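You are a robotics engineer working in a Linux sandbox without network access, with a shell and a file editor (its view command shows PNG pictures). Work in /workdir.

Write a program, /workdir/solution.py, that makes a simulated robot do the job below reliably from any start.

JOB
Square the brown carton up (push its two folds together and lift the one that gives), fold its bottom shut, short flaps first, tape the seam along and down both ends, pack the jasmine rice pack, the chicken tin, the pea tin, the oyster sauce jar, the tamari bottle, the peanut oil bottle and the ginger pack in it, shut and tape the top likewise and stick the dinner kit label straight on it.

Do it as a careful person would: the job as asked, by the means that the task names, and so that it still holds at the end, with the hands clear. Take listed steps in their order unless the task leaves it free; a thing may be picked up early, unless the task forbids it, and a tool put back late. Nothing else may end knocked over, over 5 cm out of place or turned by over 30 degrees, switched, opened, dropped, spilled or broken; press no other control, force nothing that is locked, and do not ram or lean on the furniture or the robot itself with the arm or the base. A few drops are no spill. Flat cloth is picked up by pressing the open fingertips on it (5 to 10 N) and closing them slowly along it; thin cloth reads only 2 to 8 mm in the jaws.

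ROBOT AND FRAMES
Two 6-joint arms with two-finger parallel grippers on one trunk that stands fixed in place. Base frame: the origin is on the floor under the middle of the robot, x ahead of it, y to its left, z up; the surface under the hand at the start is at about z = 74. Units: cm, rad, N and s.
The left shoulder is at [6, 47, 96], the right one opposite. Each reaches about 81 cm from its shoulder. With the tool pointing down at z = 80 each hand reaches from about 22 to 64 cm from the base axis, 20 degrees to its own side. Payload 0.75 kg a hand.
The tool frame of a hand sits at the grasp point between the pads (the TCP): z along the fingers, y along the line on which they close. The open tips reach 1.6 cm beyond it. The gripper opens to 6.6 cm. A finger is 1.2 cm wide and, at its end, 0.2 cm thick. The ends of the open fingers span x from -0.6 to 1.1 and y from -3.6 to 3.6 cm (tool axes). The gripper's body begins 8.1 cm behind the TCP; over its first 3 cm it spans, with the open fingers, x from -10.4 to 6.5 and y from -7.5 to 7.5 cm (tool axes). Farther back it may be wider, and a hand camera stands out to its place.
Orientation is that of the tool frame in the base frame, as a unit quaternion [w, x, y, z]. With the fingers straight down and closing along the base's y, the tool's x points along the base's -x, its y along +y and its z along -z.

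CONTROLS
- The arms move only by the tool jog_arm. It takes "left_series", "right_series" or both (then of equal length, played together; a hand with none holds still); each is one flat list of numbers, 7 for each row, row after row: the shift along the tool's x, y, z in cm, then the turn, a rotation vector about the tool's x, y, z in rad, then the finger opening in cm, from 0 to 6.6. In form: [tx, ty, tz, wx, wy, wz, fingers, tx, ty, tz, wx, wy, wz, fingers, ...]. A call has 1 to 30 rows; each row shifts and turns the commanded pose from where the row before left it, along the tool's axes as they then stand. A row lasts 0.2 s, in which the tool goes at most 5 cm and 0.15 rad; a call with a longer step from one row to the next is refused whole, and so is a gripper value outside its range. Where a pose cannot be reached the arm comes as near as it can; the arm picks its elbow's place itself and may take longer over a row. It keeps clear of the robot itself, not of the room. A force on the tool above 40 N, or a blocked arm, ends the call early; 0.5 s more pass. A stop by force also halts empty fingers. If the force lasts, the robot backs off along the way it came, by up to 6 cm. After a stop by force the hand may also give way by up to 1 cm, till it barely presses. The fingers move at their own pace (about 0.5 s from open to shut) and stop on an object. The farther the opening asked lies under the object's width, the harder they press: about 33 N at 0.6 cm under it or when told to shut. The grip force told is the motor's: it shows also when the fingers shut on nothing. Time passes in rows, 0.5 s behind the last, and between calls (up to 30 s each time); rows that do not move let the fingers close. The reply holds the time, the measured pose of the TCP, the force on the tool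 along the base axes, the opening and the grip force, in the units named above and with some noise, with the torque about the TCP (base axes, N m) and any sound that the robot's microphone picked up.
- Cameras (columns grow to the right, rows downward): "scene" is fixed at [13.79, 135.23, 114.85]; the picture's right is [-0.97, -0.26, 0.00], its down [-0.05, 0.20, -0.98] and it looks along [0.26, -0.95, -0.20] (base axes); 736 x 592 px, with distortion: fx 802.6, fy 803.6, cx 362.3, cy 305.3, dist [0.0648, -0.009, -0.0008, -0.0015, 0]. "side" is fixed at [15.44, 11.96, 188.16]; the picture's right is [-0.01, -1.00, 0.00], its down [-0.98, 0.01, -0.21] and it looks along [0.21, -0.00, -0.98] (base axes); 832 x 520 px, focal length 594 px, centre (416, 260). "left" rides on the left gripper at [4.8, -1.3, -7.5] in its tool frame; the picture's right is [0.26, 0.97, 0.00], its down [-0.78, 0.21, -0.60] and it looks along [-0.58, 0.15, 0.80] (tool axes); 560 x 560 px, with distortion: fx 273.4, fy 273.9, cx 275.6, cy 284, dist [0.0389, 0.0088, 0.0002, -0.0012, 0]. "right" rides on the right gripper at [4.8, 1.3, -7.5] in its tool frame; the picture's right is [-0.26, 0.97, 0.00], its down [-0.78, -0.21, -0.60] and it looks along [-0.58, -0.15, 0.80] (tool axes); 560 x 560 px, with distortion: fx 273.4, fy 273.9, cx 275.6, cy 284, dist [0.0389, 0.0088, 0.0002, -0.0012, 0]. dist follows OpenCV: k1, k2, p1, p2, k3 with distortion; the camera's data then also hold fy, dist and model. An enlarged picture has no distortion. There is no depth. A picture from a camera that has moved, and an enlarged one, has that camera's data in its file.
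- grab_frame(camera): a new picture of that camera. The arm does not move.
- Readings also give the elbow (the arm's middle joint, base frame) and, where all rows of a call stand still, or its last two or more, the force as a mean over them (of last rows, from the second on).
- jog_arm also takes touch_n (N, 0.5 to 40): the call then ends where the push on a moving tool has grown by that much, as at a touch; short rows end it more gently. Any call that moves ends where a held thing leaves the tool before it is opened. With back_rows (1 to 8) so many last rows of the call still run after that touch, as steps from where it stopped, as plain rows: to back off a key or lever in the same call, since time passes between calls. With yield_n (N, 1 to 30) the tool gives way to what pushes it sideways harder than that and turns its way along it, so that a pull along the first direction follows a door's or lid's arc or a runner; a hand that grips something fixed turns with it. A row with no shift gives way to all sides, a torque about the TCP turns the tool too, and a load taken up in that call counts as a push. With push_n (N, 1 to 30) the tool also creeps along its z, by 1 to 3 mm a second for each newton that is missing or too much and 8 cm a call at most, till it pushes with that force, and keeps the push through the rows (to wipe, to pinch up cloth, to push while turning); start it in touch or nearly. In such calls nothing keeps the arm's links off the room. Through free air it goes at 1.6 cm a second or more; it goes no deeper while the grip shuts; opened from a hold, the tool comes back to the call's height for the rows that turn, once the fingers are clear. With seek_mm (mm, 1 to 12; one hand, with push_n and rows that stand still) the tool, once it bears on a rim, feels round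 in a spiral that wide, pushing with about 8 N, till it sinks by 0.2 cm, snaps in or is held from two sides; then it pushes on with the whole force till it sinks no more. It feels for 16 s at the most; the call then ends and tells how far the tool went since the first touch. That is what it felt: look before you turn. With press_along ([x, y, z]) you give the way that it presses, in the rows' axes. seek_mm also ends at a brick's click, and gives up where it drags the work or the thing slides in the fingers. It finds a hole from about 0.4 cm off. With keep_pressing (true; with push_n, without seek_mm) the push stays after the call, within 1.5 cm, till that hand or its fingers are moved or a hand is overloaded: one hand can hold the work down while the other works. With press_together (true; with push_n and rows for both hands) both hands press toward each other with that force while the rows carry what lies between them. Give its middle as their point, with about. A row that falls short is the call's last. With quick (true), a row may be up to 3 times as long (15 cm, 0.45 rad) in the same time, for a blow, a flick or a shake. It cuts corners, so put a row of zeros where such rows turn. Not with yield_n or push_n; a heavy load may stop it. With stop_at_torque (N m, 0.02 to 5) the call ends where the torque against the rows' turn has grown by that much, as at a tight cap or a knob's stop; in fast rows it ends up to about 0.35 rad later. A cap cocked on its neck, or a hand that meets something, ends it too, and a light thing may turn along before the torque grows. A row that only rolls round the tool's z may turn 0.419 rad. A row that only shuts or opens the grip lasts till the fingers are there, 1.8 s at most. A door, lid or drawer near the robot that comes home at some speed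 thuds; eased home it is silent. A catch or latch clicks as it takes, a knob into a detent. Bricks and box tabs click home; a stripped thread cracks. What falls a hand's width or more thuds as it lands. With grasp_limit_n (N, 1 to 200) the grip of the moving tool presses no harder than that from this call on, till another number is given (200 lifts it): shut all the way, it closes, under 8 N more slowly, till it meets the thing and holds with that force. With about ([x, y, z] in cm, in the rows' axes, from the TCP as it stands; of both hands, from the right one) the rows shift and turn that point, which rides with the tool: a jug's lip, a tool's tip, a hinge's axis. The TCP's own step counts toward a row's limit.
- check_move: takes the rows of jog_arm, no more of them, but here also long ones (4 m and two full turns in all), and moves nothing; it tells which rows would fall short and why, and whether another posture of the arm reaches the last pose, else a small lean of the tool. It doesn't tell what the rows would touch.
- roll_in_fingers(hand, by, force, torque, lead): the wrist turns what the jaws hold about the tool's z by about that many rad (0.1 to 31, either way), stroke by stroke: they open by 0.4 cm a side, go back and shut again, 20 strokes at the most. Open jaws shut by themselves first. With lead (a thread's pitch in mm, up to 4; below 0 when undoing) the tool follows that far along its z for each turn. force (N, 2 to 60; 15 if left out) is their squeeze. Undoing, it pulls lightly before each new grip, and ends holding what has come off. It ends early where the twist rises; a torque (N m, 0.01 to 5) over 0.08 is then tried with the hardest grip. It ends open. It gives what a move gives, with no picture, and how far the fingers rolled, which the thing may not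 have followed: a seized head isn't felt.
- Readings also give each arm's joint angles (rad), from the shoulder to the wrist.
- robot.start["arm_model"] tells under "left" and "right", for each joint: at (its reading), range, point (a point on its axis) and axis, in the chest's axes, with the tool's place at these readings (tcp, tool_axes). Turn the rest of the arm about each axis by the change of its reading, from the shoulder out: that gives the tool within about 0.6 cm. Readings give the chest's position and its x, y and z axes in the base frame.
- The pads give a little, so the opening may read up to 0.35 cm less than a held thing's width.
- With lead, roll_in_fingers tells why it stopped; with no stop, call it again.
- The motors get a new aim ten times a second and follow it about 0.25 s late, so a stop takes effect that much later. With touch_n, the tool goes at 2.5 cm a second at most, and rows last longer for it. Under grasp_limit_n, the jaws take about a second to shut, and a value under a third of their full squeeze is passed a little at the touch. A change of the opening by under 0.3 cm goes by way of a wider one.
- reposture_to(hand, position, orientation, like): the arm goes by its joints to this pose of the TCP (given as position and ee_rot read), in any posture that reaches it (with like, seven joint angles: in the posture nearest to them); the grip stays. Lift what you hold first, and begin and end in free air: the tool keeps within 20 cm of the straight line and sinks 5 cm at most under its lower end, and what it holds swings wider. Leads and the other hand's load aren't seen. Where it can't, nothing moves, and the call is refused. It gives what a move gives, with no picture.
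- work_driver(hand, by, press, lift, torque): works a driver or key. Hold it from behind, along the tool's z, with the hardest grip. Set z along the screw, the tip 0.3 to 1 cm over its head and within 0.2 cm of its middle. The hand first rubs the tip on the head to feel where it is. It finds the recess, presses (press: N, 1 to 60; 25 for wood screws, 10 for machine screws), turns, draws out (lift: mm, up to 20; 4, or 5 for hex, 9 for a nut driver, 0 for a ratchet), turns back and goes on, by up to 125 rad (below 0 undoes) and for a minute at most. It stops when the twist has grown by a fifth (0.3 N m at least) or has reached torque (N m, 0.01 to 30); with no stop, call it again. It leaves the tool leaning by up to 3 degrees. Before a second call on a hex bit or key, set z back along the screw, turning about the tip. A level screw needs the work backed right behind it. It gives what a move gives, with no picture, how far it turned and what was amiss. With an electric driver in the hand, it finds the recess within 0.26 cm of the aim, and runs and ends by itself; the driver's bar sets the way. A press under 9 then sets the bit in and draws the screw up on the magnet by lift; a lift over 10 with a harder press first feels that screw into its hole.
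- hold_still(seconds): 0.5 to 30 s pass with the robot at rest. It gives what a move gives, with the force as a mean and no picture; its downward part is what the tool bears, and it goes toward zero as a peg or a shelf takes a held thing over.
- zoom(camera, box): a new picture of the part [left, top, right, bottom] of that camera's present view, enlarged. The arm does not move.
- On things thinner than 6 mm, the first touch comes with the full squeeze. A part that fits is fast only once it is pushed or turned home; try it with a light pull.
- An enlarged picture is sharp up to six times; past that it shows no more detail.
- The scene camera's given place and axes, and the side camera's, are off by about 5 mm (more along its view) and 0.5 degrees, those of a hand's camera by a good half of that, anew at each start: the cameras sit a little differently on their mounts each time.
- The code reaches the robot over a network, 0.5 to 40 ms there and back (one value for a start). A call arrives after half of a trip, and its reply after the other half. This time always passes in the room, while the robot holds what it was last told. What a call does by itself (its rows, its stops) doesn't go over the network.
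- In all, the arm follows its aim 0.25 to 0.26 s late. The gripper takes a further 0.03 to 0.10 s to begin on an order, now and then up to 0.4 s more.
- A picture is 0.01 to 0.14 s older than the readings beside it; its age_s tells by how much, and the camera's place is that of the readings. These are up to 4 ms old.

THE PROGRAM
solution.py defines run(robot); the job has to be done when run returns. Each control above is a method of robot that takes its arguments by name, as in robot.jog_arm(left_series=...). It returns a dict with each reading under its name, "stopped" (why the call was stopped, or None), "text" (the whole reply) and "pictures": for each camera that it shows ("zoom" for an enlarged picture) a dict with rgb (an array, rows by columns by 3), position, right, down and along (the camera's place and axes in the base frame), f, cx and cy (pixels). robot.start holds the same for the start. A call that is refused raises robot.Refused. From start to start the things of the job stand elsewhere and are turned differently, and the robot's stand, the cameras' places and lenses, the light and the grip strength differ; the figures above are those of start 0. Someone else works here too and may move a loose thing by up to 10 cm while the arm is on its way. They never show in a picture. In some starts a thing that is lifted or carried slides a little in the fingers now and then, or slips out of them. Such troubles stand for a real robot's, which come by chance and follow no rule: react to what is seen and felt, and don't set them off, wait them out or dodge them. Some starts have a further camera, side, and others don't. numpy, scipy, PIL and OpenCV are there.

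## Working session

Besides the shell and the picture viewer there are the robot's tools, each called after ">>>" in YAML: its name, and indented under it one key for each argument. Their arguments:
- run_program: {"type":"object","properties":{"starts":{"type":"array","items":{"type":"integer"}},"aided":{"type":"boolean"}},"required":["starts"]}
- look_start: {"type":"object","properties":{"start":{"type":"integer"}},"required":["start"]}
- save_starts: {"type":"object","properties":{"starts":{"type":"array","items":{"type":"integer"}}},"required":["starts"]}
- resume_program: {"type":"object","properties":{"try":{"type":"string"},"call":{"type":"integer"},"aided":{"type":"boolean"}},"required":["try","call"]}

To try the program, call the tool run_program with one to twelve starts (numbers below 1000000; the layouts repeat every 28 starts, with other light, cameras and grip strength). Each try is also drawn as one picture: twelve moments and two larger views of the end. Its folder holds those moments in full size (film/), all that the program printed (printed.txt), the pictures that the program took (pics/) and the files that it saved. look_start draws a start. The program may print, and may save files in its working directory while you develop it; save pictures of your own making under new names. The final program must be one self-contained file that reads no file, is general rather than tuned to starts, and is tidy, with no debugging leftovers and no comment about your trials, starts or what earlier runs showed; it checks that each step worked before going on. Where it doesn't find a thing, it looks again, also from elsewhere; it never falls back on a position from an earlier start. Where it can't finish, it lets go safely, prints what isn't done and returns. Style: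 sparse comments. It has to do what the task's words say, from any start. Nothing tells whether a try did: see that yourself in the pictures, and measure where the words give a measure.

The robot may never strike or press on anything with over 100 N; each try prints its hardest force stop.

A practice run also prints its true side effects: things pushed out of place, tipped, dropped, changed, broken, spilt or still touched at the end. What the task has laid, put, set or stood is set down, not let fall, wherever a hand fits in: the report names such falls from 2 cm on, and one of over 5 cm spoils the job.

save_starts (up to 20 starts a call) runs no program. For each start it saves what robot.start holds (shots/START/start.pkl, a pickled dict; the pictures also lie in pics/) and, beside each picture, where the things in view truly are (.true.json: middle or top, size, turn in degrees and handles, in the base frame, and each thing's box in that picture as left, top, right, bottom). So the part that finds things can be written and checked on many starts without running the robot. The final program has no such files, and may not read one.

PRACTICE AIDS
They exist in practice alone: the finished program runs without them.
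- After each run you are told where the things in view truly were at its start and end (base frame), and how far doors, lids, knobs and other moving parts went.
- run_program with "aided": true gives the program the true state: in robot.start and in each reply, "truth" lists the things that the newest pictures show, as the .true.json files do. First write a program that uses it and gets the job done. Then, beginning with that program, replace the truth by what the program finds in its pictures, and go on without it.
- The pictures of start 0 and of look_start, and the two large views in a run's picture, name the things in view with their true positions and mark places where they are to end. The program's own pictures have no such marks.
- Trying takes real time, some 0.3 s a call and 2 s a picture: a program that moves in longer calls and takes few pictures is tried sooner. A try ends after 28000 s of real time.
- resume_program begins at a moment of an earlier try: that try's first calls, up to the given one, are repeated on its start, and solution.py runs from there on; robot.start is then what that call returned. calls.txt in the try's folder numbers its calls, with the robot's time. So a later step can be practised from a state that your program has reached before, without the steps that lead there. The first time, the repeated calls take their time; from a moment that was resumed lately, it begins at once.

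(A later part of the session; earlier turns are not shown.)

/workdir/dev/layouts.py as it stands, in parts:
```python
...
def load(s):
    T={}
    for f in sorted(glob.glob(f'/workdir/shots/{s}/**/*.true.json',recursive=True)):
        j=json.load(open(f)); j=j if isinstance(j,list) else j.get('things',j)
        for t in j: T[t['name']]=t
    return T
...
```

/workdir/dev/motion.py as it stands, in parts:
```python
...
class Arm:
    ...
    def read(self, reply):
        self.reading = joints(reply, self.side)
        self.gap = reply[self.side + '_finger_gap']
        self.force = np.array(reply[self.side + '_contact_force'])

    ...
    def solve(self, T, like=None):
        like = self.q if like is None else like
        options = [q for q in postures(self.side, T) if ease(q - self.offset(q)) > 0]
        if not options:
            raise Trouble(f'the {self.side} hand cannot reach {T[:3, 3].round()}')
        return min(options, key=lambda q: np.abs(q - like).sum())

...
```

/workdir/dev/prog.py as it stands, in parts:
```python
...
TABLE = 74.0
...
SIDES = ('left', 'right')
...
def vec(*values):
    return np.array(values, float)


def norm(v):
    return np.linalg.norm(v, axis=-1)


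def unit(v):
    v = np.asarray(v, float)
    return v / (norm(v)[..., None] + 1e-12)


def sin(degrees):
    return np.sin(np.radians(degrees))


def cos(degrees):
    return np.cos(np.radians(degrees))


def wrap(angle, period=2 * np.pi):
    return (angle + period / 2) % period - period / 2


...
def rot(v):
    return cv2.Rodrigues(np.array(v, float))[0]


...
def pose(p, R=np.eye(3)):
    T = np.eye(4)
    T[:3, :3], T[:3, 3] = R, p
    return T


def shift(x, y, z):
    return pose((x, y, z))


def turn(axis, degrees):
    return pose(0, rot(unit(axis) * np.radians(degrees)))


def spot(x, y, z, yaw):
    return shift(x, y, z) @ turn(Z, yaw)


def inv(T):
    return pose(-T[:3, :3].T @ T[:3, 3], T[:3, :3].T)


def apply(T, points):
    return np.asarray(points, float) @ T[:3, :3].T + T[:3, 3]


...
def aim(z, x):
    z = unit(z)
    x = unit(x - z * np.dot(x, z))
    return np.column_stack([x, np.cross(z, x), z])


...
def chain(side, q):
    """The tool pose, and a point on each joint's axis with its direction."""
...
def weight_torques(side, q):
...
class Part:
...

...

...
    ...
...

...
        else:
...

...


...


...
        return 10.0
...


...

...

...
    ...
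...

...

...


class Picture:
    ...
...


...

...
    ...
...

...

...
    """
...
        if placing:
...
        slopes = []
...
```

View /workdir/v/a.jpg

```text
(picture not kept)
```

```bash
cd /workdir/src && cat > b_shapes.py <<'E'
# ---- Shapes ----

class Part:
    """A box between two corners in a frame, or the upright cylinder in that box."""

    def __init__(self, frame, low, high, colour=None, curved=False):
        low, high = vec(*low), vec(*high)
        self.frame = frame @ pose((low + high) / 2)
        self.half = np.abs(high - low) / 2
        self.colour, self.curved = colour, curved

    def place(self, local):
        return apply(self.frame, local * self.half)

    def edges(self, eye, step):
        """Points along the edges and outlines, and their directions, scaled to the half sizes."""
        def along(axis):
            count = int(round(2 * self.half[axis] / step))
            return np.outer((np.arange(count) + 0.5) / max(count, 1) * 2 - 1, np.eye(3)[axis])

        if self.curved:
            a = np.linspace(0, 360, int(max(10, 6 * self.half[0] / step)), endpoint=False)
            ring = np.column_stack([cos(a), sin(a), 0 * a])
            side = unit(np.cross(Z, apply(inv(self.frame), eye)))
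            lines = [(ring + s * Z, np.cross(Z, ring)) for s in (-1, 1)] + [(along(2) + s * side, Z) for s in (-1, 1)]
        else:
            lines = [(along(k) + np.roll((0, s, t), k), np.eye(3)[k]) for k in range(3) for s in (-1, 1) for t in (-1, 1)]
        return np.vstack([p for p, _ in lines]), np.vstack([np.broadcast_to(d, p.shape) for p, d in lines])

    def depths(self, eye, rays):
        """How far along each ray it meets the part."""
        o, d = apply(inv(self.frame), eye) / self.half, rays @ self.frame[:3, :3] / self.half + 1e-9
        near, far = (-np.sign(d) - o) / d, (np.sign(d) - o) / d
        if self.curved:
            a, b = (d[:, :2] ** 2).sum(1), d[:, :2] @ o[:2]
            square = b * b - a * (o[:2] @ o[:2] - 1)
            root = np.sign(square) * np.sqrt(np.abs(square))
            near[:, 0], far[:, 0] = (-b - root) / a, (-b + root) / a
        near, far = near.max(1), far.min(1)
        return np.where((near < far) & (near > 0), near, np.inf)


def drum(frame, radius, bottom, top, colour):
    return Part(frame, (-radius, -radius, bottom), (radius, radius, top), colour, True)


def cast(parts, eye, rays):
    """The index of the part that each ray meets first (-1 for none), and how far along."""
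    depths = np.array([np.full(len(rays), 1e6)] + [part.depths(eye, rays) for part in parts])
    return depths.argmin(0) - 1, depths.min(0)


def clearance(these, those):
    """A lower bound of the distance between two sets of parts."""
    A, a = np.array([p.frame for p in these]), np.array([p.half for p in these])
    B, b = np.array([p.frame for p in those]), np.array([p.half for p in those])
    i, j = np.nonzero(norm(A[:, None, :3, 3] - B[:, :3, 3]) - norm(a)[:, None] - norm(b) < 10)
    if not len(i):
        return 10.0
    u, v = A[i, :3, :3].swapaxes(1, 2), B[j, :3, :3].swapaxes(1, 2)
    between = (A[i, :3, 3] - B[j, :3, 3])[:, None]
    mixed = np.cross(u[:, :, None], v[:, None]).reshape(-1, 9, 3)
    axes = unit(np.concatenate([u, v, mixed, between, between * (1, 1, 0)], 1) + 1e-6)
    gaps = np.abs((axes * between).sum(-1))
    for own, half, curved in ((u, a[i], [these[k].curved for k in i]), (v, b[j], [those[k].curved for k in j])):
        spans = np.abs(axes @ own.swapaxes(1, 2)) * half[:, None]
        gaps -= spans[..., 2] + np.where(np.array(curved)[:, None], norm(spans[..., :2]), spans[..., :2].sum(-1))
    return min(10.0, gaps.max(1).min())


def hand_parts(T, gap):
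    slices = ((-0.6, 1, 0.6, 1.6, 0), (-1.2, 1.5, 1.4, 0, -2), (-2, 2.1, 2.2, -2, -4), (-2.8, 2.8, 2.5, -4, -7.7))
    fingers = [Part(T, (back, s * gap / 2, top), (front, s * (gap / 2 + thick), bottom))
               for s in (-1, 1) for back, front, thick, top, bottom in slices]
    return fingers + [Part(T, (-3.6, -7.5, -7.7), (3, 7.5, -10.6)), Part(T, (3, -3.5, -7.6), (7.5, 3.5, -12)),
                      Part(T, (-10.9, -2.5, -10.6), (3.5, 2.5, -14.6)), drum(T, 4, -23, -10.6, None)]


def arm_parts(side, q, gap):
    T, points, axes = chain(side, q)
    return hand_parts(T, gap) + [drum(pose(a, aim(b - a, axes[1])), 4, -4, 33, None) for a, b in (points[1:3], points[2:4])]


FURNITURE = [Part(np.eye(4), (-30, -70, 60), (18.7, 70, 84)), Part(np.eye(4), (20, -90, 60), (120, 90, TABLE))]

FAR, LEFT, NEAR, RIGHT = range(4)
BOARD = 0.32


class Carton:
    """The frame lies in the middle of the walls, x along the long ones, z toward the upper flaps."""

    def __init__(self, frame, corner=90.0, upper=(0, 0, 0, 0), lower=0.0):
        self.frame, self.corner, self.upper, self.lower = frame, corner, vec(*upper), lower

    @staticmethod
    def lying(x, y, yaw, corner=2.0):
        middle = pose((0, -8 * cos(corner), BOARD + 8 * sin(corner)), np.column_stack([Y, -Z, -X]))
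        return Carton(spot(x, y, TABLE, yaw) @ middle, corner)

    @property
    def top(self):
        return self.frame @ shift(0, 0, 5.6)

    def wall(self, k):
        """The middle of a wall, x pointing out."""
        short = spot(11, 0, 0, self.corner - 90)
        long = spot(8 * cos(self.corner), 8 * sin(self.corner), 0, 90)
        return self.frame @ turn(Z, 180 * (k // 2)) @ (long if k % 2 else short) @ shift(BOARD / 2, 0, 0)

    def flap(self, k, angle, end=1):
        """The middle of a flap's crease, z along the flap when it is folded in by the angle."""
        return self.wall(k) @ turn(X, 90 - 90 * end) @ shift(0, 0, 5.6 if k % 2 else 5.25) @ turn(Y, -angle)

    def parts(self):
        parts, t = [], BOARD / 2
        for k in range(4):
            w, h = (11, 5.6) if k % 2 else (8, 5.25)
            parts.append(Part(self.wall(k), (-t, -w, -h), (t, w, h), 'brown'))
            for frame in (self.flap(k, self.upper[k]), self.flap(k, self.lower, -1)):
                parts.append(Part(frame, (-t, 0.3 - w, 0), (t, w - 0.3, 7.97), 'brown'))
        return parts
E
cat > d_vision.py <<'E'
# ---- Pictures ----

MOUNT = {'left': pose((4.8, -1.3, -7.5), aim(vec(-0.577, 0.153, 0.802), vec(0.257, 0.966, 0))),
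         'right': pose((4.8, 1.3, -7.5), aim(vec(-0.577, -0.153, 0.802), vec(-0.257, 0.966, 0)))}

# Ranges of hue, saturation and brightness, the last relative to the table's.
COLOURS = {'brown': ((18, 42), (0.25, 0.62), (0.25, 2.5))}


def nudge(six):
    return pose(six[:3], rot(np.radians(six[3:])))


def match(hsv, colour):
    """How well each pixel fits a colour, from 0 to 1."""
    (h0, h1), (s0, s1), (v0, v1) = COLOURS[colour]
    h, s, v = np.moveaxis(hsv, -1, 0)
    hue = ((h1 - h0) / 2 - np.abs(wrap(h - (h0 + h1) / 2, 360))) / 6
    light = np.minimum(np.log((v + 1e-3) / v0), np.log(v1 / (v + 1e-3))) / 0.4
    return np.clip(1 + np.minimum(np.minimum(hue, light), np.minimum(s - s0, s1 - s) / 0.1), 0, 1)


class Picture:
    def __init__(self, data, arm, hiding=()):
        self.rgb = np.ascontiguousarray(data['rgb'])
        self.focal, self.centre = vec(data['f'], data.get('fy') or data['f']), vec(data['cx'], data['cy'])
        self.dist = np.zeros(5) if data.get('dist') is None else vec(*data['dist'])
        self.arm, self.reading, self.hiding = arm, arm.reading, list(hiding)
        self.place = self.placed(arm.errors)
        self.clear = self.beside_fingers(arm.gap)
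        pixels = self.rgb[::6, ::6][self.clear[::6, ::6] > 0].astype(np.float32) + 1
        plain = pixels[pixels.min(1) / pixels.max(1) >= min(0.78, np.quantile(pixels.min(1) / pixels.max(1), 0.9))]
        order = np.argsort(plain.sum(1))
        self.white = plain[order[len(order) // 2:len(order) * 9 // 10]].mean(0)

    def placed(self, errors):
        return chain(self.arm.side, self.reading + self.arm.offset(self.reading, errors))[0] @ MOUNT[self.arm.side] @ nudge(errors[12:])

    def beside_fingers(self, gap):
        clear = np.zeros(self.rgb.shape[:2], np.uint8)
        clear[2:-2, 2:-2] = 1
        finger = [(x, gap / 2 + y, z) for xs, thick, z in (((-0.5, 1), 0.3, 1.7), ((-2.2, 2.2), 2.5, -3.9), ((-2.8, 2.8), 2.5, -7))
                  for x in xs for y in (0, thick)]
        for s in (-1, 1):
            outline = self.project(np.array(finger) * (1, s, 1), MOUNT[self.arm.side])
            cv2.fillConvexPoly(clear, cv2.convexHull(outline.astype(np.int32)), 0)
            cv2.polylines(clear, [cv2.convexHull(outline.astype(np.int32))], True, 0, int(self.focal[0] / 12))
        return clear

    def project(self, points, place=None):
        c = apply(inv(self.place if place is None else place), points)
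        depth = np.maximum(c[..., 2], 1e-3)
        x, y = np.clip(c[..., 0] / depth, -9, 9), np.clip(c[..., 1] / depth, -9, 9)
        k1, k2, p1, p2, _ = self.dist
        r = np.minimum(x * x + y * y, 2.5)
        gain = 1 + k1 * r + k2 * r * r
        bent = [x * gain + 2 * p1 * x * y + p2 * (r + 2 * x * x), y * gain + p1 * (r + 2 * y * y) + 2 * p2 * x * y]
        return np.stack(bent, -1) * self.focal + self.centre

    def rays(self, pixels):
        K = np.array([[self.focal[0], 0, self.centre[0]], [0, self.focal[1], self.centre[1]], [0, 0, 1]])
        flat = cv2.undistortPoints(np.array(pixels, float).reshape(-1, 1, 2), K, self.dist)[:, 0]
        return unit(np.column_stack([flat, np.ones(len(flat))]) @ self.place[:3, :3].T)

    def pick(self, image, pixels):
        u, v = np.moveaxis(np.clip(np.rint(pixels).astype(int), 0, np.array(image.shape[1::-1]) - 1), -1, 0)
        return image[v, u]

    def hsv(self, colours):
        colours = np.asarray(colours, np.float32) / self.white
        return cv2.cvtColor(colours.reshape(-1, 1, 3), cv2.COLOR_RGB2HSV).reshape(colours.shape)

    def sees(self, points, parts=()):
        """Which points lie in the picture with nothing in front of them."""
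        eye = self.place[:3, 3]
        depth = cast(self.hiding + list(parts), eye, unit(points - eye))[1]
        return (self.pick(self.clear, self.project(points)) > 0) & (depth > norm(points - eye) - 0.2)


class Outline:
    """The visible edges of some parts in a picture, and how edge-like the picture is across each."""

    def __init__(self, picture, parts, reach):
        self.picture = picture
        eye = picture.place[:3, 3]
        edges = [part.edges(eye, 1.5 if part.colour == 'brown' else 0.7) for part in parts]
        self.owner = np.concatenate([np.full(len(points), k) for k, (points, _) in enumerate(edges)])
        self.local, ahead = (np.vstack(a) for a in zip(*edges))
        points = self.points(parts)
        pixels = picture.project(points)
        along = unit(picture.project(self.points(parts, 0.01 * ahead)) - pixels)
        normal = along[:, ::-1] * (1, -1)
        behind = [cast(parts, eye, picture.rays(pixels + s * normal)) for s in (-2.5, 2.5)]
        flip = behind[0][1] > behind[1][1]
        normal[flip] *= -1
        colours = np.array([part.colour for part in parts] + [''])
        inner, outer = (colours[np.where(flip, behind[1 - k][0], behind[k][0])] for k in (0, 1))
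        crease = (inner == outer) & (np.abs(behind[0][1] - behind[1][1]) < 2)
        keep = picture.sees(points + 0.15 * unit(eye - points), parts) & (inner != '') & ~crease
        self.owner, self.local, self.pixels, self.normal = self.owner[keep], self.local[keep], pixels[keep], normal[keep]
        self.steps = np.arange(-reach - 3, reach + 3.1, 0.5)
        self.peaks = self.edginess(along[keep], inner[keep], (inner != outer)[keep]) if keep.any() else np.zeros((0, len(self.steps)))

    def points(self, parts, offset=0):
        frames, halves = np.array([p.frame for p in parts])[self.owner], np.array([p.half for p in parts])[self.owner]
        return np.einsum('nij,nj->ni', frames[:, :3, :3], (self.local + offset) * halves) + frames[:, :3, 3]

    def moved(self, parts, place=None):
        return ((self.picture.project(self.points(parts), place) - self.pixels) * self.normal).sum(1)

    def edginess(self, along, inner, distinct):
        picture = self.picture
        grid = self.pixels[:, None] + self.steps[:, None] * self.normal[:, None]
        rgb = np.mean([cv2.remap(picture.rgb, (grid + t * along[:, None]).astype(np.float32), None, cv2.INTER_LINEAR)
                       for t in (-1.5, 0, 1.5)], 0)
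        rgb = cv2.GaussianBlur(rgb, (7, 1), 1.4)
        before, after = np.roll(rgb, 5, 1), np.roll(rgb, -5, 1)
        slope = (np.roll(rgb, -2, 1) - np.roll(rgb, 2, 1)) / picture.white
        strength = norm(slope - 0.6 * slope.mean(-1, keepdims=True))
        peaks = (strength > np.roll(strength, 1, 1)) & (strength >= np.roll(strength, -1, 1))
        peaks = peaks * np.tanh(strength / (0.01 + 0.04 * ((before + after) / picture.white).mean(-1))) ** 2
        for colour in set(inner):
            rows = inner == colour
            peaks[rows] *= match(picture.hsv(before[rows]), colour)
            peaks[rows] *= 1 - 0.7 * distinct[rows, None] * match(picture.hsv(after[rows]), colour)
        peaks[:, :5] = peaks[:, -5:] = 0
        return peaks * picture.pick(picture.clear, grid)


def fit(pictures, build, guess, spread, blurs=(8, 3, 1.2), placing=None):
    """Adjusts the values that build a shape until its edges lie on those in the pictures.

    Returns the values, the share of edge points that found an edge, and how many there were.
    """
    guess, spread = vec(*guess), vec(*spread)
    scaled = np.zeros(len(guess))
    for blur, finer in zip(blurs, blurs[1:] + blurs[-1:]):
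        values = guess + scaled * spread
        if placing:
            for picture in pictures:
                picture.place = placing(picture, values)
        outlines = [Outline(picture, build(values), round(2.5 * blur)) for picture in pictures]
        peaks, steps = np.vstack([o.peaks for o in outlines]), outlines[0].steps
        slopes = []
        for other in values + 0.01 * np.diag(spread):
            parts = build(other)
            slopes.append(np.concatenate([o.moved(parts, placing and placing(o.picture, other)) for o in outlines]))
        J, change = 100 * np.array(slopes).T, np.zeros(len(guess))
        for width in np.geomspace(blur, finer, 10):
            pull = peaks * np.exp(-0.5 * ((steps - (J @ change)[:, None]) / width) ** 2)
            total = pull.sum(1)
            weighted = J.T * total / (total + 0.3) / (2 * width) ** 2
            change = np.linalg.solve(weighted @ J + np.eye(len(guess)), weighted @ (pull @ steps / (total + 1e-9)) - scaled)
        scaled += change
    return guess + scaled * spread, np.minimum(2 * total, 1).sum() / (len(total) + 5), len(total)
E
cat > /workdir/build.py <<'E'
import glob
def source(): return '\n\n'.join(open(f).read().rstrip('\n')+'\n' for f in sorted(glob.glob('/workdir/src/?_*.py')))
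if __name__=='__main__':
    open('/workdir/dev/prog.py','w').write(source())
E
cat > /workdir/dev/vt.py <<'E'
"""offline vision test helpers"""
import sys,pickle,time,os; sys.path[:0]=['/workdir','/workdir/dev']
import build; open('/workdir/dev/prog.py','w').write(build.source())
from prog import *
np.set_printoptions(precision=2,suppress=True,linewidth=200)
class A:
    gap=6.6
    def __init__(s,side): s.side=side; s.errors=np.zeros(18)
    def offset(s,q,e): return np.radians(e[:6]+e[6:12]*weight_torques(s.side,q))
def survey(s,errors=None):
    D,T=pickle.load(open(f'/workdir/data/survey{s}.pkl','rb')); arms={k:A(k) for k in SIDES}; P=[]
    if errors is not None: arms['left'].errors,arms['right'].errors=errors[:18],errors[18:36]
    for k,d,q in D:
        arms[k].reading=q[k]; o=SIDES[k=='left']; P.append(Picture(d,arms[k],arm_parts(o,q[o],6.6)))
    return P,T
def draw(p,parts,im=None,col=(0,255,0)):
    im=p.rgb.copy() if im is None else im
    for u in Outline(p,parts,2).pixels: im[tuple(np.clip(np.rint(u[::-1]).astype(int),0,559))]=col
    return im
def crop(p,im,at,size,out=240):
    u=p.project(np.array(at)); r=max(10,p.focal[0]*size/norm(at-p.place[:3,3])); M=np.array([[out/2/r,0,out/2-u[0]*out/2/r],[0,out/2/r,out/2-u[1]*out/2/r]])
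    return cv2.warpAffine(im,M,(out,out),flags=cv2.INTER_LINEAR)
def sheet(ims,cols,f='/workdir/v/a.jpg'):
    ims=ims+[ims[0]*0]*(-len(ims)%cols); cv2.imwrite(f,np.vstack([np.hstack(ims[i:i+cols]) for i in range(0,len(ims),cols)])[...,::-1],[1,92])
STARTS=(1,9,14,15,16,20,21,25)
E
cat > /workdir/dev/t1.py <<'E'
from vt import *
SP=[1,1,1,2,2,4]+[1e-3,.1,.2,.5,.5,1e-3]+[.3]*6; out={}; ims=[]
for s in STARTS:
    P,T=survey(s); t=T['brown carton']; tr=vec(*t['centre'][:2],t['yaw']+90); t0=time.time(); P=[p for i,p in enumerate(P) if i>6 and i!=14]
    v,sup,n=fit(P,lambda v:Carton.lying(*v[36:]).parts(),[0]*36+list(tr+[1,-1,3]),SP*2+[3,3,5],(16,8,4,2,1.2),lambda p,v:p.placed(v[:18] if p.arm.side=='left' else v[18:36]))
    print(s,v[36:]-tr,round(sup,2),n,'%.1fs'%(time.time()-t0),v[:6],v[18:24],v[12:18]); out[s]=v
    if s in(1,16): ims+=[cv2.addWeighted(draw(p,Carton.lying(*v[36:]).parts()),1.3,np.dstack([1-p.clear]*3)*np.uint8([60,0,0]),1,0) for p in(P[1],P[9],P[11])]
pickle.dump(out,open('/workdir/data/cal.pkl','wb')); sheet(ims,3)
E
cd /workdir/dev && python3 t1.py
```

```text
1 [-0.17 -0.1   0.26] 0.97 1087 1.8s [-0.7   0.62 -0.33  1.58  0.14 -2.12] [ 0.62  0.12  0.59 -2.39  0.05  1.51] [ 0.02  0.1  -0.16  0.18  0.07  0.03]
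9 [0.05 0.28 0.16] 0.91 948 1.7s [-0.07 -0.54  0.03  1.57 -0.12  0.45] [-0.72 -0.3  -0.4   3.01 -0.84 -0.74] [-0.25 -0.12 -0.09  0.09  0.09  0.1 ]
14 [0.63 0.05 0.57] 0.94 1189 1.7s [-0.34 -0.14 -0.    1.42 -2.28  0.06] [ 0.07 -0.02 -0.22 -0.11 -1.28 -3.5 ] [ 0.17 -0.33 -0.05 -0.05  0.17  0.11]
15 [ 0.28 -0.61 -0.8 ] 0.97 1260 1.9s [-1.51  0.2  -0.48  1.83 -2.27 -2.67] [-0.75  0.22 -0.11  0.77  0.69 -2.22] [-0.25  0.03  0.22  0.04  0.04  0.04]
16 [-0.43 -0.02 -0.95] 0.8 1188 1.7s [-1.36  0.5  -0.59  2.84  0.38 -2.55] [ 0.06 -0.48  0.28 -0.92  0.95  3.89] [-0.1  -0.33  0.35  0.01 -0.04 -0.04]
20 [-0.35 -0.29 -0.45] 0.97 1282 1.9s [-0.71 -0.2   0.09  0.7  -0.04 -0.37] [-0.52 -0.62  0.86  0.3   1.39  1.11] [-0.01  0.09 -0.04 -0.12  0.1   0.07]
21 [0.28 0.04 0.33] 0.96 1039 1.7s [ 0.49 -0.05  0.05 -0.78 -0.22 -3.81] [-0.18  0.16  0.06  1.   -2.02 -0.17] [ 0.26 -0.14  0.72 -0.11  0.16  0.06]
25 [-0.34  0.06 -0.19] 0.97 1132 1.9s [-1.27  0.45 -0.11  3.    0.27 -2.13] [-0.71 -0.48  0.29  2.38  0.84 -0.07] [-0.05  0.2   0.66 -0.06 -0.01 -0.02]
```

View /workdir/v/a.jpg

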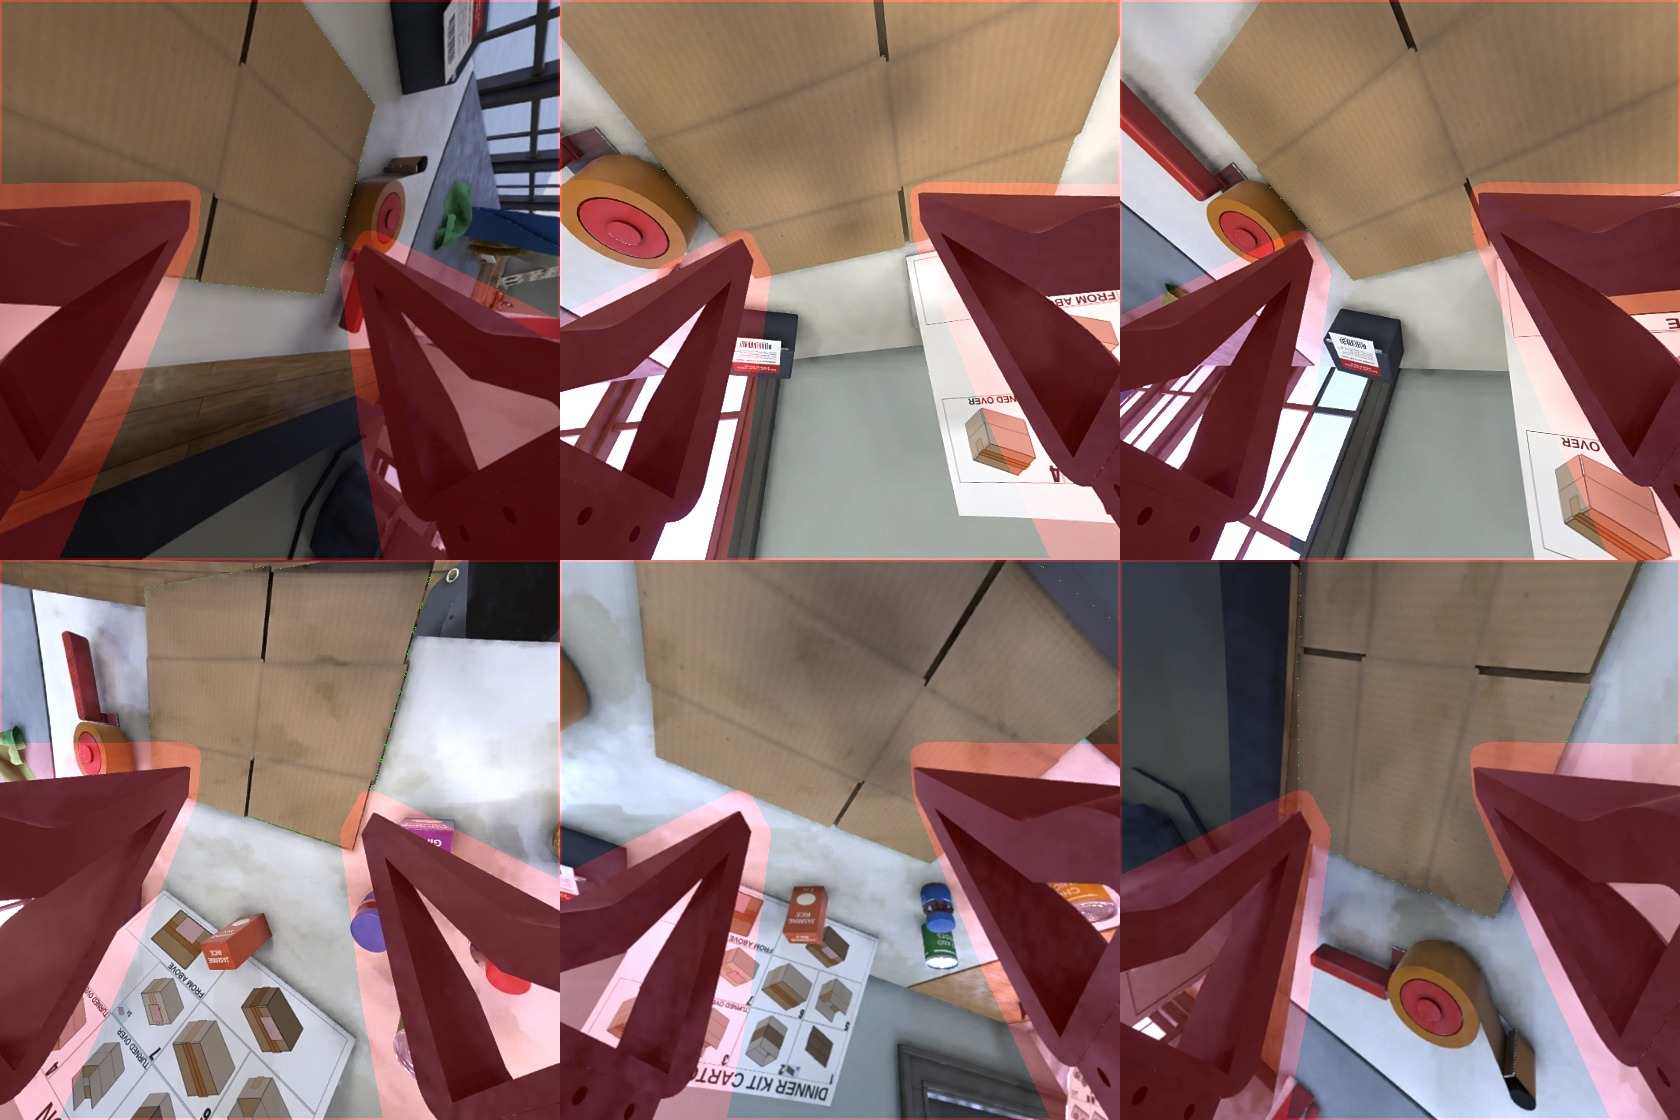

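```bash
cd /workdir/dev && cat > t2.py <<'E'
from vt import *
C=pickle.load(open('/workdir/data/cal.pkl','rb'))
for side in SIDES:
  R=[]
  for s in STARTS:
    P,T=survey(s,C[s]); P=[p for p in P if p.arm.side==side]; e=P[0].arm.errors[12:]
    m=np.median([np.log(p.rgb.max(2)+10.) for p in P],0); m=cv2.GaussianBlur(m,(0,0),.6); o=[]
    tips=np.array([[-.3,k*3.35,1.6] for k in(-1,1)]); U=P[0].project(tips,MOUNT[side]); F=[]
    for u,t in zip(U,tips):
        d=unit(u-P[0].project(t+[.3,np.sign(t[1])*.25,-1],MOUNT[side])); x,y=u.astype(int); w=m[y-25:y+26,x-25:x+26]; th=(np.quantile(w,.08)+np.quantile(w,.7))/2
        ys,xs=np.nonzero(w<th); q=np.c_[xs+x-25,ys+y-25]; F.append(q[np.argsort(q@d)[-6:]].mean(0))
    F=np.array(F); r=least_squares(lambda t:(P[0].project(tips,MOUNT[side]@pose(t))-F).ravel(),np.zeros(3))
    print(side,s,'tips',r.x,'fit',e[:3],'res',r.fun); R.append(np.r_[r.x,e[:3]])
  R=np.array(R); print('mean',R.mean(0),'sd',R.std(0),'sd diff',(R[:,:3]-R[:,3:]).std(0))
ims=[]
N=['jasmine rice pack','chicken tin','pea tin','oyster sauce jar','tamari bottle','peanut oil bottle','ginger pack','red tape gun','dinner kit label']
for s in (1,9,16,21):
    P,T=survey(s,C[s])
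    for n in N:
        c=np.array(T[n]['centre']); ring=c+4*np.array([X,-X,Y,-Y,Z,-Z]); V=[p for p in P if p.sees(ring).all()] or P
        p=min(V,key=lambda p:norm(p.place[:3,3]-c)); ims.append(crop(p,np.clip(p.rgb/p.white*190,0,255).astype(np.uint8),c,{'r':17,'d':11}.get(n[0],6),200))
sheet(ims,9)
E
python3 t2.py
```

```text
left 1 tips [-0.21  0.85  0.13] fit [ 0.02  0.1  -0.16] res [ 0.29 -1.13 -0.31  1.26]
left 9 tips [-0.4   0.78 -0.1 ] fit [-0.25 -0.12 -0.09] res [-0.45  1.8   0.48 -1.99]
left 14 tips [-0.02  0.49  0.16] fit [ 0.17 -0.33 -0.05] res [-0.58  2.35  0.62 -2.61]
left 15 tips [-0.45  0.78  0.44] fit [-0.25  0.03  0.22] res [ 0.44 -1.73 -0.47  1.92]
left 16 tips [-0.38  0.55  0.72] fit [-0.1  -0.33  0.35] res [-0.23  0.93  0.25 -1.04]
left 20 tips [-0.17  0.87 -0.  ] fit [-0.01  0.09 -0.04] res [ 0.2  -0.79 -0.21  0.88]
left 21 tips [0.05 0.69 0.81] fit [ 0.26 -0.14  0.72] res [ 0.57 -2.27 -0.61  2.54]
left 25 tips [-0.11  0.7   0.8 ] fit [-0.05  0.2   0.66] res [ 0.62 -2.47 -0.67  2.76]
mean [-0.21  0.71  0.37 -0.03 -0.06  0.2 ] sd [0.17 0.13 0.35 0.17 0.19 0.32] sd diff [0.06 0.12 0.12]
right 1 tips [0.3  0.84 0.14] fit [0.12 0.28 0.08] res [ 0.07  0.28 -0.06 -0.26]
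right 9 tips [0.22 0.78 0.46] fit [0.11 0.18 0.14] res [ 0.46  1.92 -0.43 -1.72]
right 14 tips [ 0.24  0.68 -0.27] fit [-0.03 -0.19 -0.28] res [-0.4  -1.69  0.38  1.53]
right 15 tips [0.   0.73 0.38] fit [-0.28  0.03  0.01] res [-0.11 -0.46  0.1   0.41]
right 16 tips [0.5  0.68 0.21] fit [ 0.31 -0.21 -0.1 ] res [-0.33 -1.37  0.31  1.24]
right 20 tips [0.26 0.72 0.7 ] fit [0.11 0.03 0.58] res [ 0.4   1.68 -0.38 -1.5 ]
right 21 tips [0.1  0.72 0.62] fit [0.02 0.18 0.22] res [ 0.35  1.47 -0.33 -1.32]
right 25 tips [0.1  0.48 0.31] fit [-0.14 -0.31 -0.03] res [-0.51 -2.16  0.48  1.95]
mean [ 0.21  0.7   0.32  0.03 -0.    0.08] sd [0.14 0.1  0.29 0.17 0.2  0.24] sd diff [0.07 0.13 0.14]
```

View /workdir/v/a.jpg

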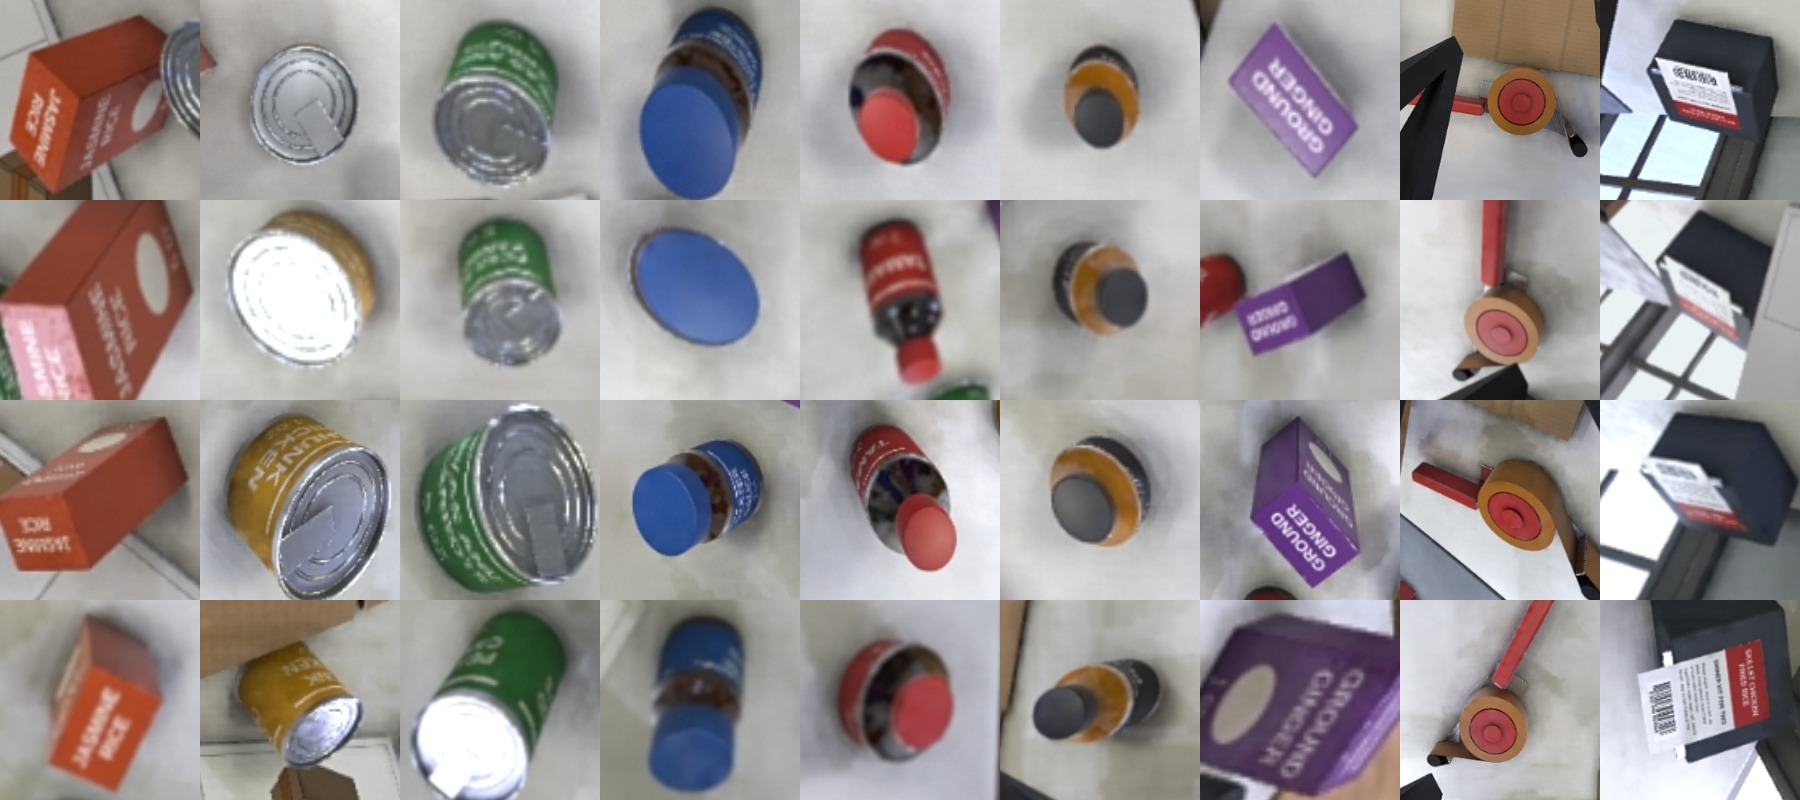

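```bash
cd /workdir/src && cat >> b_shapes.py <<'E'


def pack_shape(length, width, height, colour):
    return lambda T: [Part(T, (-length / 2, -width / 2, 0), (length / 2, width / 2, height), colour)]


def round_shape(*bands):
    """Bands of (radius, top, colour) from the foot up."""
    bottoms = [0] + [top for _, top, _ in bands]
    return lambda T: [drum(T, radius, bottom, top, colour) for bottom, (radius, top, colour) in zip(bottoms, bands)]


def gun_shape(T):
    roll = T @ shift(4.15, 1.1, 0)
    return [drum(roll, 5.25, 0.5, 5.2, 'amber'), drum(roll, 3.6, 5.2, 5.3, 'red'),
            Part(T, (-15.35, -2.7, 1.6), (-2, -0.7, 4.2), 'red'), drum(T @ shift(14.1, -5, 0), 1.25, 0.3, 5.5, 'black')]


def label_shape(T):
    return [Part(T, (-5.7, -3.8, -0.02), (2.5, 3.8, 0.02), 'white'), Part(T, (2.5, -3.8, -0.02), (5.7, 3.8, 0.02), 'red')]


def feeder_shape(T):
    return label_shape(T @ shift(0, 0, 7.5)) + [Part(T, (-3.5, -5.8, 0), (8, 5.8, 7.2), 'black')]


class Thing:
    """Something loose, with its frame on the table."""

    def __init__(self, name, shape):
        self.name, self.shape, self.frame = name, shape, None

    def parts(self):
        return [] if self.frame is None else self.shape(self.frame)


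SHAPES = {
    'jasmine rice pack': pack_shape(5.6, 4, 8.8, 'rust'),
    'chicken tin': round_shape((2.7, 5.75, 'yellow'), (2.7, 6, 'metal')),
    'pea tin': round_shape((2.7, 7.15, 'green'), (2.7, 7.4, 'metal')),
    'oyster sauce jar': round_shape((2.3, 3.8, 'blue'), (2.1, 5.1, 'sauce'), (2, 6.6, 'blue')),
    'tamari bottle': round_shape((2, 4.9, 'red'), (1.9, 6, 'sauce'), (1, 7.4, 'sauce'), (1.1, 9, 'red')),
    'peanut oil bottle': round_shape((1.8, 4.3, 'black'), (1.7, 5.3, 'amber'), (1, 6.4, 'amber'), (1.1, 8, 'black')),
    'ginger pack': pack_shape(4.4, 3, 6, 'purple'),
    'red tape gun': gun_shape,
    'dinner kit label': feeder_shape}
E
cd ../dev; cat >> vt.py <<'E'
def tpose(T,n): t=T[n]; return spot(*t['centre'][:2],74,t['yaw']+90*('label' in n))
E
cat > t3.py <<'E'
from vt import *
import collections
C=pickle.load(open('/workdir/data/cal.pkl','rb')); S=collections.defaultdict(list); W=[]
for s in STARTS:
    P,T=survey(s,C[s]); things={n:SHAPES[n](tpose(T,n)) for n in SHAPES}; things['c']=Carton.lying(*C[s][36:]).parts(); parts=[(n,i,p) for n,v in things.items() for i,p in enumerate(v)]
    for p in P[7:]:
        W.append(p.white/p.white[1]); g=np.stack(np.meshgrid(np.arange(0,560,4),np.arange(0,560,4)),-1).reshape(-1,2); g=g[p.pick(p.clear,g)>0]
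        k,_=cast([x[2] for x in parts],p.place[:3,3],p.rays(g)); h=p.hsv(p.pick(p.rgb,g))
        for j in set(k)-{-1}:
            n,i,q=parts[j]
            if (k==j).sum()>8: x=h[k==j].copy(); x[:,0]=wrap(x[:,0]-(150 if q.colour in('green','blue','purple') else 0),360)+(150 if q.colour in('green','blue','purple') else 0); S[(n[:8],i*(n!='c'),q.colour)].append(np.median(x,0))
    print(s,np.array(W[-15:])[[0,3,6,8,11,14]][:,[0,2]].ravel())
for k,v in sorted(S.items()): q=np.quantile(v,[.03,.15,.5,.85,.97],axis=0); print(k,len(v),'h',q[:,0].round(),'s',q[:,1],'v',q[:,2])
E
python3 t3.py
```

```text
1 [1.03 1.01 1.03 1.   1.03 0.99 1.01 0.99 1.   1.04 1.   1.03]
9 [1.04 0.98 1.04 0.99 1.04 0.98 1.   1.   0.98 1.01 0.98 1.01]
14 [1.05 1.   1.05 1.01 1.05 1.02 1.01 1.01 1.   1.01 1.   1.  ]
15 [1.02 1.02 1.05 1.   1.04 1.   1.05 0.99 1.03 1.01 1.05 1.  ]
16 [0.99 1.05 0.99 1.03 0.99 1.04 0.96 1.1  0.96 1.09 0.96 1.09]
20 [1.02 0.97 1.02 0.97 1.02 0.97 1.02 0.98 1.03 0.98 1.02 0.99]
21 [0.98 1.07 0.98 1.04 0.98 1.03 1.   1.01 1.   1.03 1.   1.03]
25 [1.04 0.96 1.06 0.95 1.06 0.95 1.02 0.97 1.03 0.96 1.06 0.93]
('c', 0, 'brown') 918 h [29. 30. 31. 32. 34.] s [0.3  0.36 0.38 0.42 0.54] v [0.23 0.47 0.77 0.86 0.95]
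('chicken ', 0, 'yellow') 68 h [37. 38. 39. 40. 41.] s [0.39 0.49 0.6  0.74 0.8 ] v [0.54 0.6  0.71 0.78 0.82]
('chicken ', 1, 'metal') 51 h [-148. -144. -134.   -2.   57.] s [0.02 0.04 0.06 0.13 0.17] v [0.54 0.62 0.68 0.94 1.33]
('dinner k', 0, 'white') 40 h [-151. -145. -138. -130. -127.] s [0.03 0.05 0.07 0.08 0.11] v [0.98 1.1  1.22 1.38 1.51]
('dinner k', 1, 'red') 25 h [-10.  -7.  -3.  -0.   1.] s [0.21 0.27 0.43 0.61 0.64] v [0.62 0.7  0.78 1.02 1.11]
('dinner k', 2, 'black') 52 h [-140. -139. -137. -135. -126.] s [0.05 0.16 0.2  0.23 0.26] v [0.2  0.25 0.3  0.36 0.67]
('ginger p', 0, 'purple') 46 h [274. 276. 279. 282. 288.] s [0.21 0.26 0.32 0.43 0.46] v [0.45 0.5  0.64 0.74 0.8 ]
('jasmine ', 0, 'rust') 52 h [11. 12. 13. 14. 14.] s [0.44 0.53 0.61 0.68 0.7 ] v [0.56 0.63 0.72 0.82 0.87]
('oyster s', 0, 'blue') 60 h [215. 217. 219. 221. 224.] s [0.13 0.25 0.36 0.44 0.51] v [0.36 0.41 0.47 0.55 0.61]
('oyster s', 1, 'sauce') 46 h [-130.  -82.   -3.   11.   16.] s [0.18 0.21 0.28 0.38 0.44] v [0.26 0.28 0.31 0.39 0.52]
('oyster s', 2, 'blue') 54 h [219. 219. 221. 222. 223.] s [0.45 0.49 0.58 0.63 0.66] v [0.5  0.57 0.71 0.87 0.9 ]
('pea tin', 0, 'green') 52 h [113. 115. 117. 122. 129.] s [0.19 0.33 0.41 0.48 0.51] v [0.36 0.41 0.45 0.52 0.66]
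('pea tin', 1, 'metal') 38 h [-142. -135. -128. -106.   46.] s [0.05 0.06 0.11 0.18 0.27] v [0.51 0.59 0.82 1.34 1.52]
('peanut o', 0, 'black') 33 h [-108.  -18.   17.   24.   28.] s [0.06 0.07 0.08 0.11 0.13] v [0.21 0.25 0.32 0.41 0.47]
('peanut o', 1, 'amber') 25 h [28. 29. 30. 31. 32.] s [0.44 0.52 0.57 0.66 0.7 ] v [0.64 0.67 0.76 0.85 0.92]
('peanut o', 2, 'amber') 3 h [27. 28. 30. 32. 32.] s [0.47 0.52 0.67 0.72 0.74] v [0.65 0.69 0.79 0.86 0.88]
('peanut o', 3, 'black') 25 h [-120. -108.  -30.   17.   26.] s [0.05 0.08 0.12 0.15 0.26] v [0.28 0.31 0.37 0.45 0.72]
('red tape', 0, 'amber') 63 h [24. 26. 28. 29. 30.] s [0.28 0.45 0.58 0.66 0.77] v [0.37 0.51 0.6  0.73 0.95]
('red tape', 1, 'red') 45 h [-15. -10.  -3.   1.  16.] s [0.21 0.31 0.54 0.65 0.68] v [0.64 0.76 0.9  1.11 1.3 ]
('red tape', 2, 'red') 45 h [-3. -2.  0.  1.  4.] s [0.31 0.52 0.61 0.62 0.69] v [0.43 0.51 0.6  0.81 0.91]
('red tape', 3, 'black') 34 h [-117.  -48.    9.   21.   26.] s [0.06 0.08 0.16 0.33 0.46] v [0.2  0.36 0.43 0.58 0.74]
('tamari b', 0, 'red') 44 h [-0.  2.  3.  5.  6.] s [0.36 0.49 0.57 0.63 0.69] v [0.5  0.55 0.59 0.68 0.78]
('tamari b', 1, 'sauce') 38 h [-39. -11.   1.   4.  22.] s [0.11 0.14 0.18 0.26 0.46] v [0.24 0.29 0.34 0.44 0.54]
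('tamari b', 2, 'sauce') 11 h [-70. -54. -16.   0.   6.] s [0.12 0.14 0.17 0.42 0.53] v [0.19 0.21 0.24 0.32 0.53]
('tamari b', 3, 'red') 29 h [-1.  0.  2.  3.  4.] s [0.46 0.55 0.6  0.65 0.67] v [0.61 0.69 0.79 0.92 0.96]
```

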